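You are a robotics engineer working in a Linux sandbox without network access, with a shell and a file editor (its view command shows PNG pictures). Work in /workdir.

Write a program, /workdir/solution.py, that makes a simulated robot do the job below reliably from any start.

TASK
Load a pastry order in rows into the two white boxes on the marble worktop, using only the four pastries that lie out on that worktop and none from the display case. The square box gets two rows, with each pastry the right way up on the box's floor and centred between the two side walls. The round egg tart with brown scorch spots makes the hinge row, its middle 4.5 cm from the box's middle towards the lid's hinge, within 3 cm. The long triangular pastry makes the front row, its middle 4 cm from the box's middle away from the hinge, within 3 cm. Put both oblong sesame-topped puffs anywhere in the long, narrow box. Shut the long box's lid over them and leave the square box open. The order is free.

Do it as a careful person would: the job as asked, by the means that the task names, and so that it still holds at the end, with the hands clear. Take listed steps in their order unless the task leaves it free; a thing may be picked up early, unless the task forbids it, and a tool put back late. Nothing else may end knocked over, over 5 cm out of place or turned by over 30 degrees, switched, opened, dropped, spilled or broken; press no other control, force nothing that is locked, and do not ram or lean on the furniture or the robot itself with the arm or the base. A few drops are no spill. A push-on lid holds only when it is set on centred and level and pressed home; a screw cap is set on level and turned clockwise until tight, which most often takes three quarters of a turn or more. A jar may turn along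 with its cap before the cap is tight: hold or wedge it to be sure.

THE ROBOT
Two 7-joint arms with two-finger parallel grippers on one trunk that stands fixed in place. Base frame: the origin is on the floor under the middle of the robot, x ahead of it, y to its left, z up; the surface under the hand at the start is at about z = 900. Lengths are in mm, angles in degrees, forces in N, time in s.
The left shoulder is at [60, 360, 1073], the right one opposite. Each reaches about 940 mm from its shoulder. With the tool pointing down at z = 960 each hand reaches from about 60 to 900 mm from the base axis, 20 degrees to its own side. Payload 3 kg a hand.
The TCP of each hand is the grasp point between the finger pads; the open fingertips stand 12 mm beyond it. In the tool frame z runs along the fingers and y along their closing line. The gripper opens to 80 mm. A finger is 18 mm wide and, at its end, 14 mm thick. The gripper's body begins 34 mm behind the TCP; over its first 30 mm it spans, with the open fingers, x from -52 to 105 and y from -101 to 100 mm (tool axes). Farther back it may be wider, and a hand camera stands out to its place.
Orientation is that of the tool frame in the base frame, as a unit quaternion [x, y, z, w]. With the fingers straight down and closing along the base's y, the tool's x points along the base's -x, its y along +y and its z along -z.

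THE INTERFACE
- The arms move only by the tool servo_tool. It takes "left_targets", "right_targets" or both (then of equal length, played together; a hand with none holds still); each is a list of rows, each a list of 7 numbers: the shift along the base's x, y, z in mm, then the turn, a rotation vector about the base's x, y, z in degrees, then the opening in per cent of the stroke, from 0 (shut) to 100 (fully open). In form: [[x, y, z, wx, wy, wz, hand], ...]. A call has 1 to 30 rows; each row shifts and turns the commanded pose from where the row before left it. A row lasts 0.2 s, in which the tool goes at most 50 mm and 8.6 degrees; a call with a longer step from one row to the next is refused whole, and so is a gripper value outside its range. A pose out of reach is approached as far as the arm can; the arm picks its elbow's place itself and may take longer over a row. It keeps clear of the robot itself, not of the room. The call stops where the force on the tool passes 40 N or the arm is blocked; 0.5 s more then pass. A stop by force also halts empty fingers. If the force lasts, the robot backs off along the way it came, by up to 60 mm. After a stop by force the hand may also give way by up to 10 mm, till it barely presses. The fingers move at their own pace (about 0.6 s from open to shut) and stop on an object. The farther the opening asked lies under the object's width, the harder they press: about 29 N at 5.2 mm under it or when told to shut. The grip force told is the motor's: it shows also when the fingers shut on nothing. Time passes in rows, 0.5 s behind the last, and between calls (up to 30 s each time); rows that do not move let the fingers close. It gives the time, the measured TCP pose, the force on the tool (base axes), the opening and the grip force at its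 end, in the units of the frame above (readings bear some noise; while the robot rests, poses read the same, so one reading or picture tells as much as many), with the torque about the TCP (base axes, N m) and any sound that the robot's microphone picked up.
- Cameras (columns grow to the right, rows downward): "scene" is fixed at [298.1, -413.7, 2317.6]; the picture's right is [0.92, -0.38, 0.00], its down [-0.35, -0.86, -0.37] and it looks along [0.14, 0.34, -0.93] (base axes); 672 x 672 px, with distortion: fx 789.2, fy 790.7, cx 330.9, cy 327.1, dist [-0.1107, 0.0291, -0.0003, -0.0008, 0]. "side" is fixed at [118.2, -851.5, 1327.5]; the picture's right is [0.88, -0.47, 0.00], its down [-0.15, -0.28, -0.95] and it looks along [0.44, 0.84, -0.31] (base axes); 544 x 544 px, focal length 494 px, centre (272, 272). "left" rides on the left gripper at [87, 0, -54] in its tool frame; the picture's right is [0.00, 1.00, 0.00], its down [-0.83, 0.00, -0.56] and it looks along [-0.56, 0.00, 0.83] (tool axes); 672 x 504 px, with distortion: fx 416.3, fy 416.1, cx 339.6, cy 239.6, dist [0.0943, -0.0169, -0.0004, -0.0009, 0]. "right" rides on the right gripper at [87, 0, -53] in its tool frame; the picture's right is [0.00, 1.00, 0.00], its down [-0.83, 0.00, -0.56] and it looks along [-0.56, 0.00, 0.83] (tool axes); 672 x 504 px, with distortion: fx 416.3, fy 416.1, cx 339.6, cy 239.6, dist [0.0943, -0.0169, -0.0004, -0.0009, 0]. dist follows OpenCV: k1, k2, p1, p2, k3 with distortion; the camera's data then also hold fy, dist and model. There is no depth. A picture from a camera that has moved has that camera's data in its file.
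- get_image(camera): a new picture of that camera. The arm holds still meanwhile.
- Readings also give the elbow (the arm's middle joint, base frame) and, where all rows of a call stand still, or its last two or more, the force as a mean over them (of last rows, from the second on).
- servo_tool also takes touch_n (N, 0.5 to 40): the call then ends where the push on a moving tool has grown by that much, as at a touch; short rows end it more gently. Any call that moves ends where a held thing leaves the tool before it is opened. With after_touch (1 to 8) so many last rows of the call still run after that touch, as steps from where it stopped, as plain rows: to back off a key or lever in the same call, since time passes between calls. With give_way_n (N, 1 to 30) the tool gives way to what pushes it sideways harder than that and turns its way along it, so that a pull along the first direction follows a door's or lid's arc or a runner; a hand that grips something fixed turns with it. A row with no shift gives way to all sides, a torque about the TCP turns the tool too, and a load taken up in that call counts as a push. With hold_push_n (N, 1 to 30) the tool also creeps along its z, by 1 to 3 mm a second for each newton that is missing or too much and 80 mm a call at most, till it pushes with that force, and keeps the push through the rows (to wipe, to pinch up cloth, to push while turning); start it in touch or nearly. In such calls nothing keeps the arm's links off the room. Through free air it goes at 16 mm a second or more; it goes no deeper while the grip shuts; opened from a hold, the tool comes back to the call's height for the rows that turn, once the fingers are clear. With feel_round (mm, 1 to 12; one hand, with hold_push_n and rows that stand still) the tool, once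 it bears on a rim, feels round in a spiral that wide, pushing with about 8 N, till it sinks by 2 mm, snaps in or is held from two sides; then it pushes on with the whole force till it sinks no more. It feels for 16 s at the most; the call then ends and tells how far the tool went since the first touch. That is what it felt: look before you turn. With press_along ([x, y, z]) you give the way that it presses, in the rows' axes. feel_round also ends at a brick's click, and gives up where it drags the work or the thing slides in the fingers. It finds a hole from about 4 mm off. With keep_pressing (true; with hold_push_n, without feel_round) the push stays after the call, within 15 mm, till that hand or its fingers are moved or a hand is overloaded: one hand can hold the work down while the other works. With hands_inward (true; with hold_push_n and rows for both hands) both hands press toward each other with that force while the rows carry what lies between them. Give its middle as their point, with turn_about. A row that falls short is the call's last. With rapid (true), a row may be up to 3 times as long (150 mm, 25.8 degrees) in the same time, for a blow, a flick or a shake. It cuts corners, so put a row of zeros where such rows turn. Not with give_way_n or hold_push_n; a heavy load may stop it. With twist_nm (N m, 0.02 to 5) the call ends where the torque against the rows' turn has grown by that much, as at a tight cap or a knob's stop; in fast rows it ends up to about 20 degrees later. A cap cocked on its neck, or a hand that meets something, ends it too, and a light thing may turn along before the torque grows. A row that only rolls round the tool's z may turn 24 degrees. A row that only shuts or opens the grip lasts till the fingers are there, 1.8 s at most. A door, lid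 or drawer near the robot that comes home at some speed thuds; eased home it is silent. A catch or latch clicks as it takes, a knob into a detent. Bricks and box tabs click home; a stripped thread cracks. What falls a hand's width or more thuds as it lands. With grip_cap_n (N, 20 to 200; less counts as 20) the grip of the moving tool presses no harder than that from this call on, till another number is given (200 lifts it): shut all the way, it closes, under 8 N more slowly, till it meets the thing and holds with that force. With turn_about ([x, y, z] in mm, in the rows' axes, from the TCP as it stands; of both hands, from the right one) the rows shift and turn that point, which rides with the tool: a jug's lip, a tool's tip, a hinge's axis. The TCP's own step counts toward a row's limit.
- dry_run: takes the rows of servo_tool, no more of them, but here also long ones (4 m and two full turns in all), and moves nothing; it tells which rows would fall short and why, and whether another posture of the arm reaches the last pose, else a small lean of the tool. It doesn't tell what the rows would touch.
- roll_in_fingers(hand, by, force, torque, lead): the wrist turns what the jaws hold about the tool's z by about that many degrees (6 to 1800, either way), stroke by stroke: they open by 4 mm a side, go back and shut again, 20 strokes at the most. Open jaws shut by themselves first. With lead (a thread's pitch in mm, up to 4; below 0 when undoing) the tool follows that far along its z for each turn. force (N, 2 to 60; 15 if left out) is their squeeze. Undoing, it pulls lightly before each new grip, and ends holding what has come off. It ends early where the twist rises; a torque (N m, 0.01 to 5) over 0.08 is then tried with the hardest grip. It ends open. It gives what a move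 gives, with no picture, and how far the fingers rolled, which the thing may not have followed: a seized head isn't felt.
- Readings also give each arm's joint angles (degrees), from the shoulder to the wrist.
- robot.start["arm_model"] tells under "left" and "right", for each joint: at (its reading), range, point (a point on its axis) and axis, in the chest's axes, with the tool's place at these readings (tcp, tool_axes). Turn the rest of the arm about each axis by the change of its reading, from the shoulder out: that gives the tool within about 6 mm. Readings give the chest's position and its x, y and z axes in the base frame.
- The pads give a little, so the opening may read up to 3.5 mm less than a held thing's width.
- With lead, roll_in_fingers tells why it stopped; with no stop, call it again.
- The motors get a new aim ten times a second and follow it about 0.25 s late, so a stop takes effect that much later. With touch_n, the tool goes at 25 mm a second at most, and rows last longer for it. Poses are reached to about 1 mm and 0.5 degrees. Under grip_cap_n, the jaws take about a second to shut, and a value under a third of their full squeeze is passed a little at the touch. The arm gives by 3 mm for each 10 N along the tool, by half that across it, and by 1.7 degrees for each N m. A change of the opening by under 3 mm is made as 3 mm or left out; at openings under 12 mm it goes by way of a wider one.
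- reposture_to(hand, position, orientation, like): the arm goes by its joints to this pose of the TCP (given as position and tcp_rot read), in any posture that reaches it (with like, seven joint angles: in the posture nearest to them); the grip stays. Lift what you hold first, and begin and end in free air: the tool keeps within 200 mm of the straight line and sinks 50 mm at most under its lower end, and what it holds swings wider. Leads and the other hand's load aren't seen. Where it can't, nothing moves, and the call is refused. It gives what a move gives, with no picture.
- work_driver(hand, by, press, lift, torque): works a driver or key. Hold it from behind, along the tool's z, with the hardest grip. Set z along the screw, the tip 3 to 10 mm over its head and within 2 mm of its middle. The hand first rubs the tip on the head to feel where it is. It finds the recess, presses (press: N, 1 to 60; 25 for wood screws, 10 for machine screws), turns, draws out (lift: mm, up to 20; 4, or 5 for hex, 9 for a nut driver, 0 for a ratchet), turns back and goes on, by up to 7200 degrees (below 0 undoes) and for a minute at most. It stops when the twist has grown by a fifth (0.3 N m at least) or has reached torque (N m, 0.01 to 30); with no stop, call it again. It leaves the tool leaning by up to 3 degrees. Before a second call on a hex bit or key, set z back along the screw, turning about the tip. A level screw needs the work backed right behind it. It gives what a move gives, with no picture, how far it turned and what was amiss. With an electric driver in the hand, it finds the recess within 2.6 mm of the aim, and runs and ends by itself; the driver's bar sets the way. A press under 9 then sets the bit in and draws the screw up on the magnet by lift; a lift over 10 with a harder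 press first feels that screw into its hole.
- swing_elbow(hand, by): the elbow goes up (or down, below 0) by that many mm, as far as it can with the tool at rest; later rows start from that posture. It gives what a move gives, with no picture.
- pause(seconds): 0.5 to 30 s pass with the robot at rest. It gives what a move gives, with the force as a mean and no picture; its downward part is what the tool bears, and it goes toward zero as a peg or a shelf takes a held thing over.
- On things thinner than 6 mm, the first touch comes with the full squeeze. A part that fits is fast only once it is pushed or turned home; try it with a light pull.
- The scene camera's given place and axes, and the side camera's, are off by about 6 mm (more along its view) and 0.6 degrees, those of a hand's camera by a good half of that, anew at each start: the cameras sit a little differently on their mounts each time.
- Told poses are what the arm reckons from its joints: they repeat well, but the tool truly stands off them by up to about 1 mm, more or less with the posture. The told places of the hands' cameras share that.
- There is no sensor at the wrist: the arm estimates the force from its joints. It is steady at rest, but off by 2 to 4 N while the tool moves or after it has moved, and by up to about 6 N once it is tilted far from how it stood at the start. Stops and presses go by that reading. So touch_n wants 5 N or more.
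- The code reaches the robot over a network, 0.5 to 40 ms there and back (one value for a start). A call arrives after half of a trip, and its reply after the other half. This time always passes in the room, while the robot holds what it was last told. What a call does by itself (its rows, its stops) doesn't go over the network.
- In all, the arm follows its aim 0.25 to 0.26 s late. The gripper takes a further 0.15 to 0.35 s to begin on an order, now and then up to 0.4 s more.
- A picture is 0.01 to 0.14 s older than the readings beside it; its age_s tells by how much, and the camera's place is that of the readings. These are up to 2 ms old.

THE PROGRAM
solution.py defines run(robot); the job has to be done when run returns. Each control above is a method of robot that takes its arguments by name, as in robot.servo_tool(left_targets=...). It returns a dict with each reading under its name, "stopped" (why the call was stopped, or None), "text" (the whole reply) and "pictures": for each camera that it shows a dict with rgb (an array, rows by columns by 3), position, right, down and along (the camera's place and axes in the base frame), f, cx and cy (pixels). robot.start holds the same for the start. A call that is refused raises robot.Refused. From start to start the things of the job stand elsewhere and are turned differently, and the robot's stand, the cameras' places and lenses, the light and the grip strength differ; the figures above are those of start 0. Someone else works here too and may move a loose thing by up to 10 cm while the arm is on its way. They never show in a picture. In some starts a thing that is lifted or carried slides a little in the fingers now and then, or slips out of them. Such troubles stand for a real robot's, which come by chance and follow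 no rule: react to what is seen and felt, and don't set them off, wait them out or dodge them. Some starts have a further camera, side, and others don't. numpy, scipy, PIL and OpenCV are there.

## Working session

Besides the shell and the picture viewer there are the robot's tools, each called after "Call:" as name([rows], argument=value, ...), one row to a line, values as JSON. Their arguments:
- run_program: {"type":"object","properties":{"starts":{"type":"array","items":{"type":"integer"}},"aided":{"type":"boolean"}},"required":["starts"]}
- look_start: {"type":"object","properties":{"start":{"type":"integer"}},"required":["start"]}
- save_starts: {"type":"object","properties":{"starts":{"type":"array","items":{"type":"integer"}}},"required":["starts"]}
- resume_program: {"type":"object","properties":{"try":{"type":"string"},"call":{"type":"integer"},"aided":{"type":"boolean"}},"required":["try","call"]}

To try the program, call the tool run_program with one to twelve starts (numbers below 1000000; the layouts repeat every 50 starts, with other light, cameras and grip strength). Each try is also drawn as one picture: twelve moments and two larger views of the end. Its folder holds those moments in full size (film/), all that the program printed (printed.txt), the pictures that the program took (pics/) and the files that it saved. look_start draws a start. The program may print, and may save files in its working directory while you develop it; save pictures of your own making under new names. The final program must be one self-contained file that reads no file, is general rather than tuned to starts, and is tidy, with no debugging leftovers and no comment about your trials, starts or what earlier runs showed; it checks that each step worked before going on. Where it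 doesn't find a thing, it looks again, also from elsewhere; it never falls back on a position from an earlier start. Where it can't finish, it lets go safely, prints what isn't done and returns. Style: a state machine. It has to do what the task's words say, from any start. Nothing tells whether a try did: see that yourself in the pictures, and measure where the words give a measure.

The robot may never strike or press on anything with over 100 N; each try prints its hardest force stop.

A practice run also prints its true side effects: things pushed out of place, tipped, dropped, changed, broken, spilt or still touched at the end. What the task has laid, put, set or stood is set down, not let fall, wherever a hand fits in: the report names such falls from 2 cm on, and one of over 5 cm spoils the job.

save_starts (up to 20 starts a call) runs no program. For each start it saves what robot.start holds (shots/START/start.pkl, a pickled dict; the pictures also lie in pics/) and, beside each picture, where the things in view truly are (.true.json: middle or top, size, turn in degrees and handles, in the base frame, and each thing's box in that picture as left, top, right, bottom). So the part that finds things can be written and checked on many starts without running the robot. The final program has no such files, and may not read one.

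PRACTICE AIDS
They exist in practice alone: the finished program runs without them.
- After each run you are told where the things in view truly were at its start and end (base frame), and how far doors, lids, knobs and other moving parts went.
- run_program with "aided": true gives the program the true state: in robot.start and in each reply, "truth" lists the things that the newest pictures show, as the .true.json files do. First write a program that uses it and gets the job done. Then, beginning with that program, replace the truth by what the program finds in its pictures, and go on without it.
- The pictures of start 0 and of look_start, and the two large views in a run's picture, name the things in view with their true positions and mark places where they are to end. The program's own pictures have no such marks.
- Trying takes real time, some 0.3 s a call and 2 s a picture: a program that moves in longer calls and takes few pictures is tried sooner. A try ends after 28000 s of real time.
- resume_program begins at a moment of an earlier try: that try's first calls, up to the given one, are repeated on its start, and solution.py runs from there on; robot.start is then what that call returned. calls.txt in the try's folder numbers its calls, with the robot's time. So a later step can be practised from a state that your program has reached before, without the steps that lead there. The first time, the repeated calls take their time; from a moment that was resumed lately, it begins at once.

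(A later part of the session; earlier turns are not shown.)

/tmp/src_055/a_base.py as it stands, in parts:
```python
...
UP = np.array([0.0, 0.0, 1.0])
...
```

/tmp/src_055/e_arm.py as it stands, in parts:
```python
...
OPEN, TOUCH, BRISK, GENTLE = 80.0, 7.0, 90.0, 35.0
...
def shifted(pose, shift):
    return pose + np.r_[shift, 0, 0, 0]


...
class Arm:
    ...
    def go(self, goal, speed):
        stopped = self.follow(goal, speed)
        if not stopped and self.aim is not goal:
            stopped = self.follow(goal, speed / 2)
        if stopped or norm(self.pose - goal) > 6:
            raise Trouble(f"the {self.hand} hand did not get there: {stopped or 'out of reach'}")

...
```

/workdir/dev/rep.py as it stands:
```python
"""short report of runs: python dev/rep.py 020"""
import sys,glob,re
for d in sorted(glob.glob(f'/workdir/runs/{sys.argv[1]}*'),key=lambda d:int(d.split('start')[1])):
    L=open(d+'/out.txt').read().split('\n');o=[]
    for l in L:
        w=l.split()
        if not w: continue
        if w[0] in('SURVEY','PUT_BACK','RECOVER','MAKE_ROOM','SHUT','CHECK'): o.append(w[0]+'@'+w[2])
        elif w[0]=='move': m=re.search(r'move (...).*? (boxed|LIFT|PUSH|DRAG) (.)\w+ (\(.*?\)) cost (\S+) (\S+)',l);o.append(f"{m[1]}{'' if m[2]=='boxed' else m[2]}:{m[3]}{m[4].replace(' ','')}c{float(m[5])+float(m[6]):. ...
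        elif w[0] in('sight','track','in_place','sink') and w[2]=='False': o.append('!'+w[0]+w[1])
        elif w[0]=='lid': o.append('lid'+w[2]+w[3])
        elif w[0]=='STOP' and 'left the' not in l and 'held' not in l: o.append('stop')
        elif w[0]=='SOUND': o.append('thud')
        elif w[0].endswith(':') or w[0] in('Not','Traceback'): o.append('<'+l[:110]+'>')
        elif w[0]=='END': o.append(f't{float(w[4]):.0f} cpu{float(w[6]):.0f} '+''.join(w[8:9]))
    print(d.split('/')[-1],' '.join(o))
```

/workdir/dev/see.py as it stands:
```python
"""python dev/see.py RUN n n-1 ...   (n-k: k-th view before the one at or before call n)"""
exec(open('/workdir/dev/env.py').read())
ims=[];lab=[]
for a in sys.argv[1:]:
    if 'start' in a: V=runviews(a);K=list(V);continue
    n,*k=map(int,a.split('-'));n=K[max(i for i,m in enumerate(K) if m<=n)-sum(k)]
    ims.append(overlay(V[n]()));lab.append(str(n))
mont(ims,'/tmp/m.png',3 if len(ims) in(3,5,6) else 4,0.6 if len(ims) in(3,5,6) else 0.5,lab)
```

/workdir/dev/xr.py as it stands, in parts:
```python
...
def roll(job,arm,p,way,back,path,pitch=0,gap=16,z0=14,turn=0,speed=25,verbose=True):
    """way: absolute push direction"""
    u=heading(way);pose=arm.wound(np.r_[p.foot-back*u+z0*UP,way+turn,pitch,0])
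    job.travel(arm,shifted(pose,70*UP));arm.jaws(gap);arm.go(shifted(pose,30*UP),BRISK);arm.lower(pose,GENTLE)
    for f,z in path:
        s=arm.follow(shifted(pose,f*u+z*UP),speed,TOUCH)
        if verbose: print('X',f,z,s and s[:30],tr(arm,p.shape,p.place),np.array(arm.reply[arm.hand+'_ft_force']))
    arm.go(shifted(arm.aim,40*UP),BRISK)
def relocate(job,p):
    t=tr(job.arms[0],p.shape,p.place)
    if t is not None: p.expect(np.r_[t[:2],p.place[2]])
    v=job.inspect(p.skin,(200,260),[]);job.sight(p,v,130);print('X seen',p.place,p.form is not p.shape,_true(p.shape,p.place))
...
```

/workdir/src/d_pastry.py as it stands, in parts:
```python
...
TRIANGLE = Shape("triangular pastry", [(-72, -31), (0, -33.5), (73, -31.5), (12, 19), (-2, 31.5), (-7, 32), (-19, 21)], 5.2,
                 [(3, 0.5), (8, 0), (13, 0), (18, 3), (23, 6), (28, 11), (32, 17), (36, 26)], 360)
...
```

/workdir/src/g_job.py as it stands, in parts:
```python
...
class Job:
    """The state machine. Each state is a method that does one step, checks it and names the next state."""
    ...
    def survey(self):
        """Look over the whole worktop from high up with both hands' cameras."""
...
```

Call:
run_program(starts=[111,119,121,124,125,126,127,131,134,135,136,138], aided=true)

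```text
start 111: the program ran to its end; ended at 570 s after 459 calls; force stops 0; side effects: none; picture: runs/061_start111/film.png
truly, at the start (base frame, mm): portuguese egg tart middle [657.0, 243.0, 915.0], turned 12.0 degrees; four-tart box top [568.0, 17.0, 901.0], turned -97.0 degrees; curry puff middle [465.0, 323.0, 918.0], turned -97.0 degrees; sesame pork puff middle [410.0, -244.0, 919.0], turned 119.0 degrees; long puff box top [559.0, -384.0, 901.0], turned -97.0 degrees; sesame pork puff middle [352.0, -399.0, 919.0], turned 176.0 degrees; long puff box lid middle [616.0, -391.0, 1008.0], turned to 98.0 degrees (shut 0.0, open 115.0); four-tart box lid middle [698.0, 2.0, 1038.0], turned to 115.0 degrees (shut 0.0, open 115.0); four-tart box middle [568.0, 17.0, 925.0], turned -97.0 degrees; long puff box middle [559.0, -384.0, 926.0], turned -97.0 degrees; tongs middle [487.0, -603.0, 915.0], turned -7.0 degrees
truly, at the end (base frame, mm): portuguese egg tart middle [615.0, 11.0, 919.0], turned 98.0 degrees; four-tart box top [568.0, 17.0, 901.0], turned -97.0 degrees; curry puff middle [531.0, 17.0, 922.0], turned -93.0 degrees; sesame pork puff middle [554.0, -420.0, 923.0], turned -7.0 degrees; sesame pork puff middle [563.0, -348.0, 923.0], turned -9.0 degrees; long puff box lid middle [554.0, -384.0, 952.0], turned to -0.0 degrees (shut 0.0, open 115.0)
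truly, parts that move: long puff box lid turns from 0 (shut) to 115 (open) degrees: 98 at the start, -0 to 98 on the way, -0 at the end; four-tart box lid turns from 0 (shut) to 115 (open) degrees: 115 at the start, 115 to 115 on the way, 115 at the end

start 119: the program ran to its end; ended at 668 s after 512 calls; force stops 0; side effects: none; picture: runs/061_start119/film.png
truly, at the start (base frame, mm): portuguese egg tart middle [267.0, 730.0, 915.0], turned 33.0 degrees; four-tart box top [465.0, 539.0, 901.0], turned 42.0 degrees; curry puff middle [121.0, 732.0, 918.0], turned -49.0 degrees; sesame pork puff middle [574.0, 290.0, 919.0], turned -47.0 degrees; long puff box top [673.0, 328.0, 901.0], turned -43.0 degrees; sesame pork puff middle [484.0, 219.0, 919.0], turned 46.0 degrees; long puff box lid middle [712.0, 369.0, 1008.0], turned to 98.0 degrees (shut 0.0, open 115.0); four-tart box lid middle [376.0, 636.0, 1038.0], turned to 115.0 degrees (shut 0.0, open 115.0); four-tart box middle [465.0, 539.0, 925.0], turned 42.0 degrees; long puff box middle [673.0, 328.0, 926.0], turned -43.0 degrees
truly, at the end (base frame, mm): portuguese egg tart middle [435.0, 574.0, 919.0], turned -155.0 degrees; four-tart box top [465.0, 539.0, 901.0], turned 42.0 degrees; curry puff middle [493.0, 514.0, 922.0], turned 47.0 degrees; sesame pork puff middle [699.0, 303.0, 923.0], turned 47.0 degrees; sesame pork puff middle [645.0, 351.0, 923.0], turned 45.0 degrees; long puff box lid middle [669.0, 324.0, 952.0], turned to -0.0 degrees (shut 0.0, open 115.0); four-tart box lid middle [376.0, 635.0, 1038.0], turned to 115.0 degrees (shut 0.0, open 115.0)
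truly, parts that move: long puff box lid turns from 0 (shut) to 115 (open) degrees: 98 at the start, -0 to 98 on the way, -0 at the end; four-tart box lid turns from 0 (shut) to 115 (open) degrees: 115 at the start, 115 to 115 on the way, 115 at the end

start 121: the program ran to its end; ended at 664 s after 523 calls; force stops 0; side effects: curry puff tipped; curry puff was dropped, not set down; curry puff was let fall 9 cm into its place; picture: runs/061_start121/film.png
truly, at the start (base frame, mm): portuguese egg tart middle [652.0, 498.0, 915.0], turned -18.0 degrees; four-tart box top [593.0, 268.0, 901.0], turned 80.0 degrees; curry puff middle [426.0, 437.0, 918.0], turned -88.0 degrees; sesame pork puff middle [610.0, 113.0, 919.0], turned -8.0 degrees; long puff box top [671.0, -24.0, 901.0], turned 32.0 degrees; sesame pork puff middle [439.0, -166.0, 919.0], turned -91.0 degrees; long puff box lid middle [641.0, 25.0, 1008.0], turned to 98.0 degrees (shut 0.0, open 115.0); four-tart box lid middle [464.0, 292.0, 1038.0], turned to 115.0 degrees (shut 0.0, open 115.0); long puff box middle [671.0, -24.0, 926.0], turned 32.0 degrees; four-tart box middle [593.0, 268.0, 925.0], turned 80.0 degrees; tongs middle [603.0, -288.0, 915.0], turned 2.0 degrees
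truly, at the end (base frame, mm): portuguese egg tart middle [549.0, 273.0, 919.0], turned -74.0 degrees; four-tart box top [592.0, 266.0, 901.0], turned 79.0 degrees; curry puff middle [627.0, 438.0, 919.0], turned 156.0 degrees; sesame pork puff middle [639.0, -45.0, 923.0], turned 124.0 degrees; sesame pork puff middle [704.0, -3.0, 923.0], turned -60.0 degrees; long puff box lid middle [674.0, -29.0, 952.0], turned to -0.0 degrees (shut 0.0, open 115.0)
truly, parts that move: long puff box lid turns from 0 (shut) to 115 (open) degrees: 98 at the start, -0 to 98 on the way, -0 at the end; four-tart box lid turns from 0 (shut) to 115 (open) degrees: 115 at the start, 115 to 115 on the way, 115 at the end

start 124: the program ran to its end; ended at 590 s after 464 calls; force stops 0; side effects: none; picture: runs/061_start124/film.png
truly, at the start (base frame, mm): portuguese egg tart middle [756.0, 519.0, 915.0], turned 128.0 degrees; four-tart box top [639.0, 260.0, 901.0], turned -94.0 degrees; curry puff middle [533.0, 491.0, 918.0], turned -94.0 degrees; sesame pork puff middle [532.0, -9.0, 919.0], turned -6.0 degrees; long puff box top [693.0, -24.0, 901.0], turned 8.0 degrees; sesame pork puff middle [444.0, -202.0, 919.0], turned -13.0 degrees; long puff box lid middle [684.0, 33.0, 1008.0], turned to 98.0 degrees (shut 0.0, open 115.0); four-tart box lid middle [770.0, 251.0, 1038.0], turned to 115.0 degrees (shut 0.0, open 115.0); four-tart box middle [639.0, 260.0, 925.0], turned -94.0 degrees; long puff box middle [693.0, -24.0, 926.0], turned 8.0 degrees
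truly, at the end (base frame, mm): portuguese egg tart middle [684.0, 257.0, 919.0], turned 11.0 degrees; four-tart box top [639.0, 260.0, 901.0], turned -94.0 degrees; curry puff middle [602.0, 260.0, 922.0], turned -92.0 degrees; sesame pork puff middle [730.0, -19.0, 923.0], turned 99.0 degrees; sesame pork puff middle [656.0, -31.0, 923.0], turned 97.0 degrees; long puff box lid middle [694.0, -30.0, 952.0], turned to -0.0 degrees (shut 0.0, open 115.0)
truly, parts that move: long puff box lid turns from 0 (shut) to 115 (open) degrees: 98 at the start, -0 to 98 on the way, -0 at the end; four-tart box lid turns from 0 (shut) to 115 (open) degrees: 115 at the start, 115 to 115 on the way, 115 at the end

start 125: the program ran to its end; ended at 721 s after 559 calls; force stops 0; side effects: none; picture: runs/061_start125/film.png
truly, at the start (base frame, mm): portuguese egg tart middle [545.0, 482.0, 915.0], turned 177.0 degrees; four-tart box top [590.0, 212.0, 901.0], turned -84.0 degrees; curry puff middle [409.0, 291.0, 918.0], turned -84.0 degrees; sesame pork puff middle [435.0, -60.0, 919.0], turned -119.0 degrees; sesame pork puff middle [541.0, -129.0, 919.0], turned 70.0 degrees; long puff box lid middle [634.0, -63.0, 1008.0], turned to 98.0 degrees (shut 0.0, open 115.0); four-tart box lid middle [720.0, 225.0, 1038.0], turned to 115.0 degrees (shut 0.0, open 115.0); long puff box middle [690.0, -75.0, 926.0], turned 78.0 degrees; four-tart box middle [590.0, 212.0, 925.0], turned -84.0 degrees
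truly, at the end (base frame, mm): portuguese egg tart middle [635.0, 217.0, 919.0], turned -140.0 degrees; four-tart box top [590.0, 212.0, 901.0], turned -84.0 degrees; curry puff middle [553.0, 203.0, 922.0], turned -80.0 degrees; sesame pork puff middle [695.0, -36.0, 923.0], turned -11.0 degrees; sesame pork puff middle [683.0, -111.0, 922.0], turned 168.0 degrees; long puff box lid middle [695.0, -75.0, 952.0], turned to -0.0 degrees (shut 0.0, open 115.0)
truly, parts that move: long puff box lid turns from 0 (shut) to 115 (open) degrees: 98 at the start, -0 to 98 on the way, -0 at the end; four-tart box lid turns from 0 (shut) to 115 (open) degrees: 115 at the start, 115 to 115 on the way, 115 at the end

start 126: the program ran to its end; ended at 638 s after 511 calls; force stops 0; side effects: none; picture: runs/061_start126/film.png
truly, at the start (base frame, mm): portuguese egg tart middle [533.0, 499.0, 915.0], turned -132.0 degrees; four-tart box top [557.0, 60.0, 901.0], turned 118.0 degrees; curry puff middle [454.0, 363.0, 918.0], turned -95.0 degrees; sesame pork puff middle [436.0, -128.0, 919.0], turned 40.0 degrees; long puff box top [589.0, -243.0, 901.0], turned -57.0 degrees; sesame pork puff middle [363.0, -264.0, 919.0], turned -116.0 degrees; long puff box lid middle [637.0, -212.0, 1008.0], turned to 98.0 degrees (shut 0.0, open 115.0); four-tart box lid middle [442.0, -2.0, 1038.0], turned to 115.0 degrees (shut 0.0, open 115.0); four-tart box middle [557.0, 60.0, 925.0], turned 118.0 degrees; long puff box middle [589.0, -243.0, 926.0], turned -57.0 degrees; tongs middle [513.0, -520.0, 915.0], turned -5.0 degrees
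truly, at the end (base frame, mm): portuguese egg tart middle [518.0, 39.0, 919.0], turned 108.0 degrees; four-tart box top [557.0, 60.0, 901.0], turned 118.0 degrees; curry puff middle [589.0, 81.0, 922.0], turned -62.0 degrees; sesame pork puff middle [607.0, -273.0, 923.0], turned 33.0 degrees; long puff box top [589.0, -243.0, 901.0], turned -57.0 degrees; sesame pork puff middle [569.0, -212.0, 923.0], turned 31.0 degrees; long puff box lid middle [584.0, -246.0, 952.0], turned to -0.0 degrees (shut 0.0, open 115.0)
truly, parts that move: long puff box lid turns from 0 (shut) to 115 (open) degrees: 98 at the start, -0 to 98 on the way, -0 at the end; four-tart box lid turns from 0 (shut) to 115 (open) degrees: 115 at the start, 115 to 115 on the way, 115 at the end

start 127: the program ran to its end; ended at 632 s after 493 calls; force stops 0; side effects: none; picture: runs/061_start127/film.png
truly, at the start (base frame, mm): portuguese egg tart middle [619.0, 319.0, 915.0], turned -61.0 degrees; four-tart box top [593.0, 155.0, 901.0], turned -88.0 degrees; curry puff middle [448.0, 537.0, 918.0], turned -88.0 degrees; sesame pork puff middle [568.0, -7.0, 919.0], turned -4.0 degrees; long puff box top [651.0, -189.0, 901.0], turned -36.0 degrees; sesame pork puff middle [472.0, -107.0, 919.0], turned -123.0 degrees; long puff box lid middle [685.0, -143.0, 1008.0], turned to 98.0 degrees (shut 0.0, open 115.0); four-tart box lid middle [724.0, 160.0, 1038.0], turned to 115.0 degrees (shut 0.0, open 115.0); long puff box middle [651.0, -189.0, 926.0], turned -36.0 degrees; four-tart box middle [593.0, 155.0, 925.0], turned -88.0 degrees
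truly, at the end (base frame, mm): portuguese egg tart middle [638.0, 156.0, 919.0], turned 14.0 degrees; four-tart box top [593.0, 155.0, 901.0], turned -88.0 degrees; curry puff middle [556.0, 146.0, 922.0], turned -82.0 degrees; sesame pork puff middle [619.0, -168.0, 923.0], turned 56.0 degrees; sesame pork puff middle [682.0, -211.0, 923.0], turned -129.0 degrees; long puff box lid middle [648.0, -194.0, 952.0], turned to -0.0 degrees (shut 0.0, open 115.0)
truly, parts that move: long puff box lid turns from 0 (shut) to 115 (open) degrees: 98 at the start, -0 to 98 on the way, -0 at the end; four-tart box lid turns from 0 (shut) to 115 (open) degrees: 115 at the start, 115 to 115 on the way, 115 at the end

start 131: the program ran to its end; ended at 589 s after 465 calls; force stops 0; side effects: none; picture: runs/061_start131/film.png
truly, at the start (base frame, mm): portuguese egg tart middle [646.0, 481.0, 915.0], turned 69.0 degrees; four-tart box top [604.0, 265.0, 901.0], turned 135.0 degrees; curry puff middle [445.0, 525.0, 918.0], turned -94.0 degrees; sesame pork puff middle [394.0, 182.0, 919.0], turned -98.0 degrees; long puff box top [621.0, -115.0, 901.0], turned -148.0 degrees; sesame pork puff middle [404.0, -225.0, 919.0], turned -70.0 degrees; long puff box lid middle [651.0, -164.0, 1008.0], turned to 98.0 degrees (shut 0.0, open 115.0); four-tart box lid middle [512.0, 172.0, 1038.0], turned to 115.0 degrees (shut 0.0, open 115.0); long puff box middle [621.0, -115.0, 926.0], turned -148.0 degrees; four-tart box middle [604.0, 265.0, 925.0], turned 135.0 degrees; tongs middle [543.0, -319.0, 915.0], turned -4.0 degrees
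truly, at the end (base frame, mm): portuguese egg tart middle [570.0, 230.0, 919.0], turned -11.0 degrees; four-tart box top [604.0, 265.0, 901.0], turned 135.0 degrees; curry puff middle [628.0, 287.0, 922.0], turned -45.0 degrees; sesame pork puff middle [590.0, -136.0, 923.0], turned 121.0 degrees; sesame pork puff middle [652.0, -93.0, 923.0], turned -58.0 degrees; long puff box lid middle [618.0, -111.0, 952.0], turned to -0.0 degrees (shut 0.0, open 115.0)
truly, parts that move: long puff box lid turns from 0 (shut) to 115 (open) degrees: 98 at the start, -0 to 98 on the way, -0 at the end; four-tart box lid turns from 0 (shut) to 115 (open) degrees: 115 at the start, 115 to 115 on the way, 115 at the end

start 134: the program ran to its end; ended at 623 s after 464 calls; force stops 0; side effects: none; picture: runs/061_start134/film.png
truly, at the start (base frame, mm): portuguese egg tart middle [651.0, 527.0, 915.0], turned -148.0 degrees; four-tart box top [730.0, 119.0, 901.0], turned 119.0 degrees; curry puff middle [520.0, 275.0, 918.0], turned -94.0 degrees; sesame pork puff middle [457.0, -162.0, 919.0], turned -174.0 degrees; long puff box top [722.0, -240.0, 901.0], turned -94.0 degrees; sesame pork puff middle [506.0, -312.0, 919.0], turned -152.0 degrees; long puff box lid middle [779.0, -244.0, 1008.0], turned to 98.0 degrees (shut 0.0, open 115.0); four-tart box lid middle [615.0, 56.0, 1038.0], turned to 115.0 degrees (shut 0.0, open 115.0); four-tart box middle [730.0, 119.0, 925.0], turned 119.0 degrees; long puff box middle [722.0, -240.0, 926.0], turned -94.0 degrees; tongs middle [661.0, -461.0, 915.0], turned -4.0 degrees
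truly, at the end (base frame, mm): portuguese egg tart middle [691.0, 96.0, 919.0], turned 76.0 degrees; four-tart box top [730.0, 119.0, 901.0], turned 119.0 degrees; curry puff middle [760.0, 133.0, 922.0], turned -62.0 degrees; sesame pork puff middle [727.0, -204.0, 923.0], turned 175.0 degrees; sesame pork puff middle [721.0, -275.0, 923.0], turned 174.0 degrees; long puff box lid middle [717.0, -239.0, 952.0], turned to -0.0 degrees (shut 0.0, open 115.0)
truly, parts that move: long puff box lid turns from 0 (shut) to 115 (open) degrees: 98 at the start, -0 to 98 on the way, -0 at the end; four-tart box lid turns from 0 (shut) to 115 (open) degrees: 115 at the start, 115 to 115 on the way, 115 at the end

start 135: the program ran to its end; ended at 629 s after 484 calls; force stops 0; side effects: none; picture: runs/061_start135/film.png
truly, at the start (base frame, mm): portuguese egg tart middle [608.0, 396.0, 915.0], turned -112.0 degrees; four-tart box top [677.0, 133.0, 901.0], turned 120.0 degrees; curry puff middle [507.0, 472.0, 918.0], turned -90.0 degrees; sesame pork puff middle [483.0, -125.0, 919.0], turned -19.0 degrees; long puff box top [718.0, -122.0, 901.0], turned 131.0 degrees; sesame pork puff middle [488.0, -228.0, 919.0], turned 142.0 degrees; long puff box lid middle [674.0, -159.0, 1008.0], turned to 98.0 degrees (shut 0.0, open 115.0); four-tart box lid middle [564.0, 67.0, 1038.0], turned to 115.0 degrees (shut 0.0, open 115.0); four-tart box middle [677.0, 133.0, 925.0], turned 120.0 degrees; long puff box middle [718.0, -122.0, 926.0], turned 131.0 degrees; tongs middle [655.0, -375.0, 915.0], turned 0.0 degrees
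truly, at the end (base frame, mm): portuguese egg tart middle [637.0, 110.0, 919.0], turned 136.0 degrees; four-tart box top [677.0, 133.0, 901.0], turned 120.0 degrees; curry puff middle [707.0, 149.0, 922.0], turned -60.0 degrees; sesame pork puff middle [692.0, -94.0, 923.0], turned 40.0 degrees; sesame pork puff middle [743.0, -149.0, 923.0], turned -141.0 degrees; long puff box lid middle [722.0, -118.0, 952.0], turned to -0.0 degrees (shut 0.0, open 115.0)
truly, parts that move: long puff box lid turns from 0 (shut) to 115 (open) degrees: 98 at the start, -0 to 98 on the way, -0 at the end; four-tart box lid turns from 0 (shut) to 115 (open) degrees: 115 at the start, 115 to 115 on the way, 115 at the end

start 136: the program ran to its end; ended at 747 s after 573 calls; force stops 0; side effects: none; picture: runs/061_start136/film.png
truly, at the start (base frame, mm): portuguese egg tart middle [549.0, 481.0, 915.0], turned -65.0 degrees; four-tart box top [637.0, 119.0, 901.0], turned 90.0 degrees; curry puff middle [410.0, 171.0, 918.0], turned -87.0 degrees; sesame pork puff middle [470.0, -137.0, 919.0], turned 46.0 degrees; long puff box top [670.0, -126.0, 901.0], turned 151.0 degrees; sesame pork puff middle [637.0, -351.0, 919.0], turned 155.0 degrees; long puff box lid middle [642.0, -177.0, 1008.0], turned to 98.0 degrees (shut 0.0, open 115.0); four-tart box lid middle [506.0, 120.0, 1038.0], turned to 115.0 degrees (shut 0.0, open 115.0); long puff box middle [670.0, -126.0, 926.0], turned 151.0 degrees; four-tart box middle [637.0, 119.0, 925.0], turned 90.0 degrees; tongs middle [598.0, -532.0, 915.0], turned 3.0 degrees
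truly, at the end (base frame, mm): portuguese egg tart middle [592.0, 120.0, 919.0], turned 146.0 degrees; four-tart box top [637.0, 119.0, 901.0], turned 90.0 degrees; curry puff middle [675.0, 120.0, 922.0], turned -90.0 degrees; sesame pork puff middle [638.0, -108.0, 923.0], turned -119.0 degrees; sesame pork puff middle [702.0, -144.0, 923.0], turned 61.0 degrees; long puff box lid middle [673.0, -121.0, 952.0], turned to -0.0 degrees (shut 0.0, open 115.0)
truly, parts that move: long puff box lid turns from 0 (shut) to 115 (open) degrees: 98 at the start, -0 to 98 on the way, -0 at the end; four-tart box lid turns from 0 (shut) to 115 (open) degrees: 115 at the start, 115 to 115 on the way, 115 at the end

start 138: the program ran to its end; ended at 655 s after 496 calls; force stops 0; side effects: none; picture: runs/061_start138/film.png
truly, at the start (base frame, mm): portuguese egg tart middle [503.0, 475.0, 915.0], turned 113.0 degrees; four-tart box top [590.0, 163.0, 901.0], turned -113.0 degrees; curry puff middle [616.0, 390.0, 918.0], turned -88.0 degrees; sesame pork puff middle [572.0, -47.0, 919.0], turned 4.0 degrees; long puff box top [620.0, -206.0, 901.0], turned 133.0 degrees; sesame pork puff middle [445.0, -369.0, 919.0], turned -37.0 degrees; long puff box lid middle [578.0, -246.0, 1008.0], turned to 98.0 degrees (shut 0.0, open 115.0); four-tart box lid middle [710.0, 111.0, 1038.0], turned to 115.0 degrees (shut 0.0, open 115.0); long puff box middle [620.0, -206.0, 926.0], turned 133.0 degrees; four-tart box middle [590.0, 163.0, 925.0], turned -113.0 degrees; tongs middle [591.0, -513.0, 915.0], turned 2.0 degrees
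truly, at the end (base frame, mm): portuguese egg tart middle [635.0, 146.0, 919.0], turned 122.0 degrees; four-tart box top [590.0, 163.0, 901.0], turned -113.0 degrees; curry puff middle [553.0, 174.0, 922.0], turned -111.0 degrees; sesame pork puff middle [643.0, -233.0, 923.0], turned 44.0 degrees; sesame pork puff middle [596.0, -179.0, 923.0], turned -138.0 degrees; long puff box lid middle [624.0, -203.0, 952.0], turned to -0.0 degrees (shut 0.0, open 115.0)
truly, parts that move: long puff box lid turns from 0 (shut) to 115 (open) degrees: 98 at the start, -0 to 98 on the way, -0 at the end; four-tart box lid turns from 0 (shut) to 115 (open) degrees: 115 at the start, 115 to 115 on the way, 115 at the end
```

```bash
cd /workdir; python dev/rep.py 061 | sed -E 's/\([-0-9,]*\)c[0-9]+//g' | grep -E 'PUT_BACK|!|stop|<'; n=$(grep -n "move triangular" runs/061_start121/out.txt | head -1 | cut -d: -f1); tail -n +$n runs/061_start121/out.txt | head -75 | sed -E 's/ +/ /g' | cut -c1-125
```

```text
061_start121 SURVEY@0 ses:r ses:r SHUT@259 thud lid1[-0.0] tri:l PUT_BACK@370 tri:l PUT_BACK@432 egg:l CHECK@506 <Not done: 1 triangular pastry not in its place.> t664 cpu91 284
061_start125 SURVEY@0 ses:r sesDRAG:l stop ses:r SHUT@332 thud lid1[-0.0] tri:l triPUSH:l egg:l CHECK@539 t721 cpu118 288
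061_start134 SURVEY@0 ses:r ses:r SHUT@243 thud lid1[-0.0] tri:l stop triPUSH:l egg:l CHECK@444 t622 cpu105 291
061_start135 SURVEY@0 ses:r ses:r SHUT@256 lid1[-0.0] tri:l stop triPUSH:l egg:l CHECK@466 t629 cpu105 276
061_start136 SURVEY@0 ses:l sesPUSH:r ses:l SHUT@306 thud lid1[-0.0] triDRAG:l stop tri:l triPUSH:l egg:l CHECK@555 t747 cpu130 296
 move triangular pastry boxed left (-5, 0) cost 0.5 6.6 [424.2 437.3 271.9] -> [614.1 264.5 79.6] cpu 1
APPROACH call 321 t=445
 ~325 l [654, 276, 1005, -168, 2, 0] n 3 top 1044 off 0.7 0.1 8s gap 80.1 sq 0.0
 ~328 l [543, 458, 984, -85, -5, 0] n 2 top 995 off 1.2 0.4 4s gap 80.1 sq 0.1
 ~331 l [424, 447, 984, -85, -5, 0] n 2 top 984 off 0.7 0.3 4s gap 80.1 sq 0.0
 sight #332 tri True 0.86 [425.1 437.7 271.9] err [-0.9 0.7 -0.1] z 918 tilt 0 
 >333 l [425, 444, 944, -85, -5, 0] off 0.7 0.2 el 0 F [ 0.5 -1.8 0.1] gap 80.1 sq 0.1
 sight #334 tri True 0.88 [425.3 437.5 272.1] err [-0.7 0.5 0.1] z 918 tilt 0 
 >335 l [425, 444, 944, -84, -5, 0] off 0.9 0.2 el 0 F [ 0.7 -1.8 0.2] gap 80.1 sq 0.0
GRIP call 335 t=463
 >336 l [425, 444, 914, -84, -5, 0] off 0.9 0.2 el 1 F [ 1.2 -2.2 1.2] gap 80.1 sq 0.1
 >339 l [425, 444, 941, -84, -5, 0] off 0.9 0.3 el 1 F [ 0.5 -1.5 0.5] gap 75.0 sq 0.0
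 STOP stopped in row 1 (left hand): the held thing left the tool; the commanded pose is now the 
 sink #356 True 913.6 66.3 3.0 peak 9.7
 pinch 3.46 gap 66.3
CARRY call 361 t=488
 >362 l [425, 444, 930, -84, -5, 0] off 0.6 0.5 el 2 F [ 2.4 -0.3 0.1] gap 66.1 sq 3.7
 track #363 True 0.94 z 934 tilt 0 err [-3.3 0.6 -1.4] z 935 tilt 0
 STOP stopped in row 4 (left hand): the held thing left the tool; the commanded pose is now the 
 >365 l [425, 447, 984, -84, -5, 0] off 0.3 0.3 el 3 F [ 0.7 -1.6 -0.4] gap 64.9 sq 0.0
 pinch 0.08 gap 64.9
PUT_BACK call 370 t=496
 pinch 0.12 gap 64.9
RELEASE call 374 t=500
LOCATE call 376 t=503
 ~378 l [410, 492, 1019, -90, -15, 0] n 1 top 1019 off 0.5 0.2 2s gap 77.0 sq 0.1
 sight #381 tri True 0.88 [432.9 439.9 273.2] err [-0.1 0.9 0.2] z 918 tilt 0 
CHOOSE call 381 t=508
 move triangular pastry boxed left (0, 0) cost 3.5 5.3 [432.9 439.9 273.2] -> [614.1 264.5 79.6] cpu 1
APPROACH call 381 t=508
 ~384 l [370, 496, 1005, 50, -4, 0] n 2 top 1012 off 0.4 0.2 8s gap 80.1 sq 0.1
 ~387 l [433, 446, 984, 97, 0, 0] n 2 top 994 off 0.6 0.2 4s gap 80.1 sq 0.1
 sight #388 tri True 0.76 [433.2 439.2 272.9] err [ 0.2 0.2 -0.1] z 918 tilt 0 
 >389 l [433, 445, 944, 96, 0, 0] off 0.7 0.3 el 2 F [-1.5 -0.2 0.4] gap 80.1 sq 0.1
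 sight #390 tri True 0.83 [433.2 439.1 272.9] err [ 0.2 0.1 -0.1] z 918 tilt 0 
 >391 l [433, 445, 944, 96, 0, 0] off 0.7 0.3 el 2 F [-1.2 -0.3 0.3] gap 80.1 sq 0.1
GRIP call 391 t=523
 >392 l [433, 445, 914, 96, 0, 0] off 0.9 0.3 el 1 F [-0.4 -0.4 0.7] gap 80.1 sq 0.1
 >395 l [433, 445, 941, 96, 0, 0] off 1.2 0.5 el 1 F [-1. -0.4 -1. ] gap 75.0 sq 0.0
 STOP stopped in row 1 (left hand): the held thing left the tool; the commanded pose is now the 
 sink #409 True 914.5 66.3 3.0 peak 9.6
 pinch 3.16 gap 66.1
CARRY call 414 t=546
 >415 l [433, 445, 930, 96, 0, 0] off 0.5 0.1 el 2 F [ 0.1 -0.3 -1.5] gap 66.3 sq 3.0
 track #416 True 0.96 z 933 tilt 0 err [-1.4 0.4 -2.1] z 933 tilt 0
 >417 l [433, 445, 984, 96, 0, 0] off 0.6 0.1 el 3 F [ 0.1 1.1 -2.5] gap 66.1 sq 3.3
 track #418 True 0.93 z 987 tilt 0 err [-1.6 1.3 -2.1] z 987 tilt 0
 ~420 l [488, 479, 1005, 32, 0, 0] n 1 top 1005 off 0.3 0.2 4s gap 66.1 sq 2.6
 track #421 True 0.78 z 1007 tilt 1 err [-0.3 2.4 -1.2] z 1007 tilt 2
 ~423 l [537, 429, 1005, 3, 0, 0] n 1 top 1005 off 0.5 0.3 3s gap 66.1 sq 3.1
 track #424 True 0.82 z 1007 tilt 0 err [ 0.8 2.4 -1. ] z 1007 tilt 2
 STOP stopped (left hand): the held thing left the tool; the commanded pose is now the measured 
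 ~427 l [598, 369, 1005, -32, 0, 0] n 1 top 1005 off 0.1 0.2 4s gap 65.1 sq 0.1
 pinch 0.08 gap 65.1
PUT_BACK call 432 t=566
 pinch 0.08 gap 65.1
RELEASE call 436 t=570
LOCATE call 438 t=573
 ~441 l [594, 419, 1029, 30, 25, 0] n 2 top 1029 off 0.5 0.3 4s gap 77.2 sq 0.0
 sight #444 tri True 0.63 [627. 434.7 334.6] err [ -0. -3.3 178.6] z 919 tilt 167 UPTURNED
CHOOSE call 444 t=579
 move egg tart boxed left (-13, 0) cost 0.2 4.8 [653. 499.8 -10. ] -> [549.2 276.4 169.6] cpu 3
APPROACH call 444 t=579
 ~450 l [657, 508, 990, -115, -13, 0] n 5 top 1022 off 0.3 0.2 12s gap 80.1 sq 0.0
 sight #451 egg True 0.82 [658.5 509.2 -10. ] err [0.5 0.2 0. ] z 915 tilt 0 
 >452 l [662, 517, 990, -115, -13, 0] off 0.7 0.4 el 1 F [-0.1 0. -2.1] gap 80.1 sq 0.1
 sight #453 egg True 0.77 [658.4 509. -10. ] err [0.4 0. 0. ] z 915 tilt 0 
 >454 l [658, 509, 951, -115, -13, 0] off 0.2 0.4 el 1 F [ 0. -1.3 -1.2] gap 80.1 sq 0.1
 sight #455 egg True 0.62 [658.3 508.8 -10. ] err [ 0.3 -0.2 0. ] z 915 tilt 0 
 >456 l [658, 509, 951, -115, -13, 0] off 0.3 0.4 el 1 F [ 0.6 -1.4 -1.8] gap 80.1 sq 0.1
GRIP call 456 t=595
 >457 l [658, 509, 921, -115, -13, 0] off 0.9 0.4 el 3 F [ 0. -1.1 0. ] gap 80.1 sq 0.1
 >460 l [658, 509, 948, -115, -13, 0] off 0.4 0.4 el 2 F [ 0. -0.8 -3.7] gap 72.9 sq 0.0
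 sink #474 True 920.8 65.6 1.7 peak 7.0
 pinch 1.78 gap 65.6
```

```bash
cd /workdir && cat dev/xr.py; ls -d runs/03[5-9]*; for r in runs/03[5-9]*; do echo $r; cat $r/out.txt $r/printed.txt 2>/dev/null | cut -c1-200 | tail -12; done
```

```text
QUICK=True
def tr(arm,sh,near):
    arm.look();t=_true(sh,near)
    if t is None:
        _D['truth']=arm.robot.get_image(camera='scene').get('truth');t=_true(sh,near)
    return t
def roll(job,arm,p,way,back,path,pitch=0,gap=16,z0=14,turn=0,speed=25,verbose=True):
    """way: absolute push direction"""
    u=heading(way);pose=arm.wound(np.r_[p.foot-back*u+z0*UP,way+turn,pitch,0])
    job.travel(arm,shifted(pose,70*UP));arm.jaws(gap);arm.go(shifted(pose,30*UP),BRISK);arm.lower(pose,GENTLE)
    for f,z in path:
        s=arm.follow(shifted(pose,f*u+z*UP),speed,TOUCH)
        if verbose: print('X',f,z,s and s[:30],tr(arm,p.shape,p.place),np.array(arm.reply[arm.hand+'_ft_force']))
    arm.go(shifted(arm.aim,40*UP),BRISK)
def relocate(job,p):
    t=tr(job.arms[0],p.shape,p.place)
    if t is not None: p.expect(np.r_[t[:2],p.place[2]])
    v=job.inspect(p.skin,(200,260),[]);job.sight(p,v,130);print('X seen',p.place,p.form is not p.shape,_true(p.shape,p.place))
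def setup(robot):
    job=Job(robot);w=job.top
    T=_D['truth']=robot.get_image(camera='scene')['truth']
    return job,w
runs/035_start12
runs/036_start12
runs/037_start6
runs/038_start12
runs/039_start12
runs/035_start12
    >73 l [540, 362, 970, 11, 0, 0] off 0.9 0.1 el 1 F [-1.3 -1.8  0.7] gap 16.0 sq 0.1
X 62 56 None [560. 362. -86. 929. 118.] [-1.3 -1.8  0.7]
    >75 l [568, 368, 980, 11, 0, 0] off 0.8 0.1 el 0 F [-1.1 -1.2  0. ] gap 16.0 sq 0.1
X 90 66 None [552. 365. -89. 919. 165.] [-1.1 -1.2  0. ]
    >77 l [583, 370, 980, 11, 0, 0] off 0.5 0.1 el 1 F [-0.6 -0.9  0.6] gap 16.0 sq 0.0
X 105 66 None [552. 365. -90. 919. 167.] [-0.6 -0.9  0.6]
    >79 l [599, 374, 978, 11, 0, 0] off 0.4 0.1 el 1 F [-1.3 -2.1  0. ] gap 16.0 sq 0.0
X 122 64 None [552. 365. -90. 919. 167.] [-1.3 -2.1  0. ]
    >81 l [599, 374, 1018, 11, 0, 0] off 0.9 0.2 el 0 F [-0.8 -1.2  0.2] gap 16.0 sq 0.0
  sight #87 tri True 0.84 [553.7 365.   91.1] err [   1.7    0.  -178.9] z 919 tilt 167 UPTURNED
X seen [553.7 365.   91.1] True [552. 365. -90. 919. 167.]
END calls 87 t 567.4 cpu 15.590575136 MB 389
runs/036_start12
    >60 l [677, 519, 968, 0, 0, 0] off 0.3 0.1 el 2 F [-1.2 -2.2  0.8] gap 16.0 sq 0.0
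X 45 55 None [690. 520. 156. 915.   0.] [-1.2 -2.2  0.8]
    >62 l [702, 519, 976, 0, 0, 0] off 0.7 0.2 el 1 F [-1.5 -1.2  1.2] gap 16.0 sq 0.0
X 70 63 None [690. 520. 156. 915.   0.] [-1.5 -1.2  1.2]
    >64 l [722, 519, 975, 0, 0, 0] off 0.7 0.2 el 1 F [-0.8 -2.7 -0.5] gap 16.0 sq 0.0
X 90 62 None [690. 520. 156. 915.   0.] [-0.8 -2.7 -0.5]
    >66 l [742, 519, 968, 0, 0, 0] off 0.9 0.2 el 1 F [ 0.1 -2.1  0.3] gap 16.0 sq 0.0
X 110 55 None [690. 520. 156. 915.   0.] [ 0.1 -2.1  0.3]
    >68 l [762, 519, 958, 0, 0, 0] off 0.3 0.1 el 2 F [-0.8 -1.1  0.5] gap 16.0 sq 0.1
X 130 45 None [690. 520. 156. 915.   0.] [-0.8 -1.1  0.5]
    >70 l [762, 519, 998, 0, 0, 0] off 0.4 0.1 el 1 F [-0.4 -1.3 -0.5] gap 16.0 sq 0.1
END calls 70 t 505.1 cpu 1.017048412 MB 117
runs/037_start6
  sight #439 egg True 0.72 [655.5 400.9 363. ] err [-0.5 -0.1  0. ] z 919 tilt 0 
CHOOSE call 439 t=542
CHECK call 439 t=542
    ~441 l [611, 398, 1103, 0, 25, 0] n 1 top 1103 off 0.7 0.0 3s gap 77.5 sq 0.1
    ~445 l [617, 436, 1098, -120, 5, 0] n 2 top 1101 off 0.6 0.3 6s gap 77.5 sq 0.0
    ~448 l [546, 483, 1073, -60, -15, 0] n 1 top 1073 off 0.3 0.1 3s gap 77.5 sq 0.0
  box #449 square box 0.54 [612.  398.4 273. ] lid 115 changed [ 1.5 -0.5 -0. ] err [ 1.  -0.6  0. ] z 901 tilt 0 [115.0]
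  sight #449 egg True 0.92 [656.2 401.1 363. ] err [0.2 0.1 0. ] z 919 tilt 0 
  sight #449 tri True 0.84 [573.1 392.  275.6] err [-0.9 -1.  -0.4] z 922 tilt 0 
FINISH call 449 t=554
    ~453 l [350, 650, 1360, 45, 13, 0] n 3 top 1360 off 0.2 0.2 6s gap 77.5 sq 0.1
END calls 453 t 559.8 cpu 67.2493481 MB 538
runs/038_start12
    >27 l [502, 356, 1000, 49, 45, 0] off 1.0 0.2 el 2 F [-2.  -1.6  1.4] gap 0.0 sq 17.1
X (28, 94) None [541. 338. -70. 926. 130.] [-2.  -1.6  1.4]
    >29 l [491, 342, 1000, 49, 45, 0] off 0.8 0.1 el 2 F [-0.9 -1.2  1.8] gap 0.0 sq 17.3
X (46, 94) None [541. 338. -70. 926. 130.] [-0.9 -1.2  1.8]
    >31 l [479, 329, 1000, 49, 45, 0] off 1.4 0.1 el 1 F [-1.3 -0.4  1.5] gap 0.0 sq 17.3
X (64, 94) None [541. 338. -70. 926. 130.] [-1.3 -0.4  1.5]
    >33 l [468, 316, 998, 49, 45, 0] off 0.6 0.2 el 0 F [-3.4 -2.8  3.1] gap 0.0 sq 17.2
X (81, 92) None [541. 338. -70. 926. 130.] [-3.4 -2.8  3.1]
    >35 l [455, 302, 994, 49, 45, 0] off 0.4 0.2 el 0 F [-1.9 -1.5  1.7] gap 0.0 sq 17.6
X (100, 88) None [541. 338. -70. 926. 130.] [-1.9 -1.5  1.7]
    >37 l [455, 302, 1034, 49, 45, 0] off 0.9 0.2 el 2 F [-1.4 -2.   0.7] gap 0.0 sq 17.1
END calls 37 t 475.3 cpu 0.677694054 MB 117
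runs/039_start12
    >31 l [502, 356, 1000, 49, 45, 0] off 0.3 0.1 el 1 F [-1.2 -0.9  0.5] gap 0.0 sq 17.2
X (28, 94) None [528. 339. -76. 919. 167.] [-1.2 -0.9  0.5]
    >33 l [491, 342, 1000, 49, 45, 0] off 0.4 0.1 el 1 F [-2.3 -0.7  2.6] gap 0.0 sq 17.2
X (46, 94) None [528. 339. -76. 919. 167.] [-2.3 -0.7  2.6]
    >35 l [479, 329, 1000, 49, 45, 0] off 0.3 0.1 el 2 F [-2.  -1.2  2.2] gap 0.0 sq 17.6
X (64, 94) None [528. 339. -76. 919. 167.] [-2.  -1.2  2.2]
    >37 l [468, 316, 998, 49, 45, 0] off 0.9 0.1 el 1 F [-1.6 -2.6  1.8] gap 0.0 sq 17.1
X (81, 92) None [528. 339. -76. 919. 167.] [-1.6 -2.6  1.8]
    >39 l [455, 302, 994, 49, 45, 0] off 1.1 0.1 el 0 F [-1.8 -1.   1.4] gap 0.0 sq 17.4
X (100, 88) None [528. 339. -76. 919. 167.] [-1.8 -1.   1.4]
    >41 l [455, 302, 1034, 49, 45, 0] off 0.7 0.1 el 2 F [-2.6 -3.   0.7] gap 0.0 sq 17.1
END calls 41 t 477.0 cpu 0.658526246 MB 117
```

```bash
cd /workdir && grep -B1 "^X" runs/035_start12/out.txt | grep -v '^--' | sed -E 's/ +/ /g; s/ off.*//' | paste - - | cut -c1-130 | head -24; python dev/see.py 061_start121 444 421 424 | tail -1
```

```text
 sight #60 tri True 0.73 [529.4 356. 101. ] err [ -3.6 -3. -173. ] z 919 tilt 167 UPTURNED	X seen [529.4 356. 101. ] True [533. 35
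 >67 l [485, 351, 914, 11, 0, 0]	X 6 0 None [533. 359. -86. 919. 167.] [-0.9 -1.3 0.3]
 >69 l [499, 354, 934, 11, 0, 0]	X 20 20 None [537. 359. -85. 922. 155.] [-0.3 -2.1 -0.8]
 >71 l [518, 358, 955, 11, 0, 0]	X 39 41 None [549. 358. -84. 926. 130.] [ 0.1 -1.5 0.1]
 >73 l [540, 362, 970, 11, 0, 0]	X 62 56 None [560. 362. -86. 929. 118.] [-1.3 -1.8 0.7]
 >75 l [568, 368, 980, 11, 0, 0]	X 90 66 None [552. 365. -89. 919. 165.] [-1.1 -1.2 0. ]
 >77 l [583, 370, 980, 11, 0, 0]	X 105 66 None [552. 365. -90. 919. 167.] [-0.6 -0.9 0.6]
 >79 l [599, 374, 978, 11, 0, 0]	X 122 64 None [552. 365. -90. 919. 167.] [-1.3 -2.1 0. ]
 sight #87 tri True 0.84 [553.7 365. 91.1] err [ 1.7 0. -178.9] z 919 tilt 167 UPTURNED	X seen [553.7 365. 91.1] True [552. 365. -
```

View /tmp/m.png

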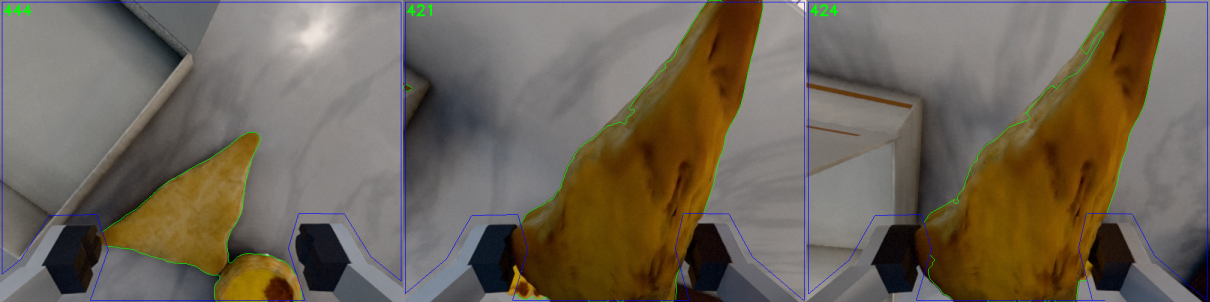

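```bash
cd /workdir && cat >> dev/xr.py <<'P'
def _run(robot):
    job=Job(robot);job.survey();p=[q for q in job.top.pastries if q.shape is TRIANGLE][0];arm=job.arms[0]
    arm.go(shifted(arm.aim,40*UP),BRISK)
    relocate(job,p)
    roll(job,arm,p,p.place[2]-90+SKEW,BACK,PATH,gap=GAP,z0=Z0,pitch=PITCH,verbose=VERB)
    relocate(job,p)
SKEW=0;BACK=48;GAP=16;Z0=18;PITCH=0;VERB=True
P
dev/mk "$(cat dev/xr.py)
PATH=[(6,0),(26,18),(46,32),(63,38),(80,44),(98,48),(116,52),(135,53),(155,53)]"
```

```text
undefined {'trouble', 'tocsr', 'col'} unused set() long []
built
```

Call:
resume_program(try="034_start12", call=342, aided=true)

```text
start 12: the program ran to its end; ended at 446 s after 0 calls; force stops 0; side effects: curry puff tipped; picture: runs/062_start12/film.png
truly, at the start (base frame, mm): portuguese egg tart middle [711.0, 519.0, 915.0], turned 149.0 degrees; four-tart box top [600.0, 154.0, 901.0], turned 92.0 degrees; curry puff middle [517.0, 401.0, 918.0], turned -91.0 degrees; sesame pork puff middle [492.0, -27.0, 919.0], turned -76.0 degrees; sesame pork puff middle [463.0, -183.0, 919.0], turned -6.0 degrees; long puff box lid middle [606.0, -168.0, 1008.0], turned to 98.0 degrees (shut 0.0, open 115.0); four-tart box lid middle [469.0, 149.0, 1038.0], turned to 115.0 degrees (shut 0.0, open 115.0); long puff box middle [638.0, -216.0, 926.0], turned 34.0 degrees; tongs middle [597.0, -373.0, 915.0], turned -1.0 degrees; four-tart box middle [600.0, 154.0, 925.0], turned 92.0 degrees
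truly, at the end (base frame, mm): portuguese egg tart middle [711.0, 519.0, 915.0], turned 149.0 degrees; four-tart box top [600.0, 154.0, 901.0], turned 92.0 degrees; curry puff middle [533.0, 359.0, 919.0], turned -86.0 degrees; sesame pork puff middle [669.0, -192.0, 923.0], turned -55.0 degrees; sesame pork puff middle [608.0, -237.0, 923.0], turned 123.0 degrees; long puff box lid middle [641.0, -219.0, 952.0], turned to -0.0 degrees (shut 0.0, open 115.0); four-tart box lid middle [469.0, 149.0, 1038.0], turned to 115.0 degrees (shut 0.0, open 115.0); four-tart box middle [600.0, 154.0, 925.0], turned 92.0 degrees; tea bag sachet middle [709.0, 657.0, 910.0], turned -91.0 degrees; tea bag sachet middle [784.0, 656.0, 910.0], turned -89.0 degrees; tea bag sachet middle [710.0, 737.0, 910.0], turned -92.0 degrees; wooden tea box middle [748.0, 737.0, 930.0], turned -91.0 degrees
truly, parts that move: long puff box lid turns from 0 (shut) to 115 (open) degrees: 98 at the start, -0 to 98 on the way, -0 at the end; four-tart box lid turns from 0 (shut) to 115 (open) degrees: 115 at the start, 115 to 115 on the way, 115 at the end
EXCEPTION
```

```bash
cd /workdir && grep -E "^X|Error|SOUND|STOP" $(ls -d runs/* | tail -1)/out.txt | cut -c1-140
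```

```text
TypeError: 'NoneType' object is not subscriptable
TypeError: 'NoneType' object is not subscriptable
```

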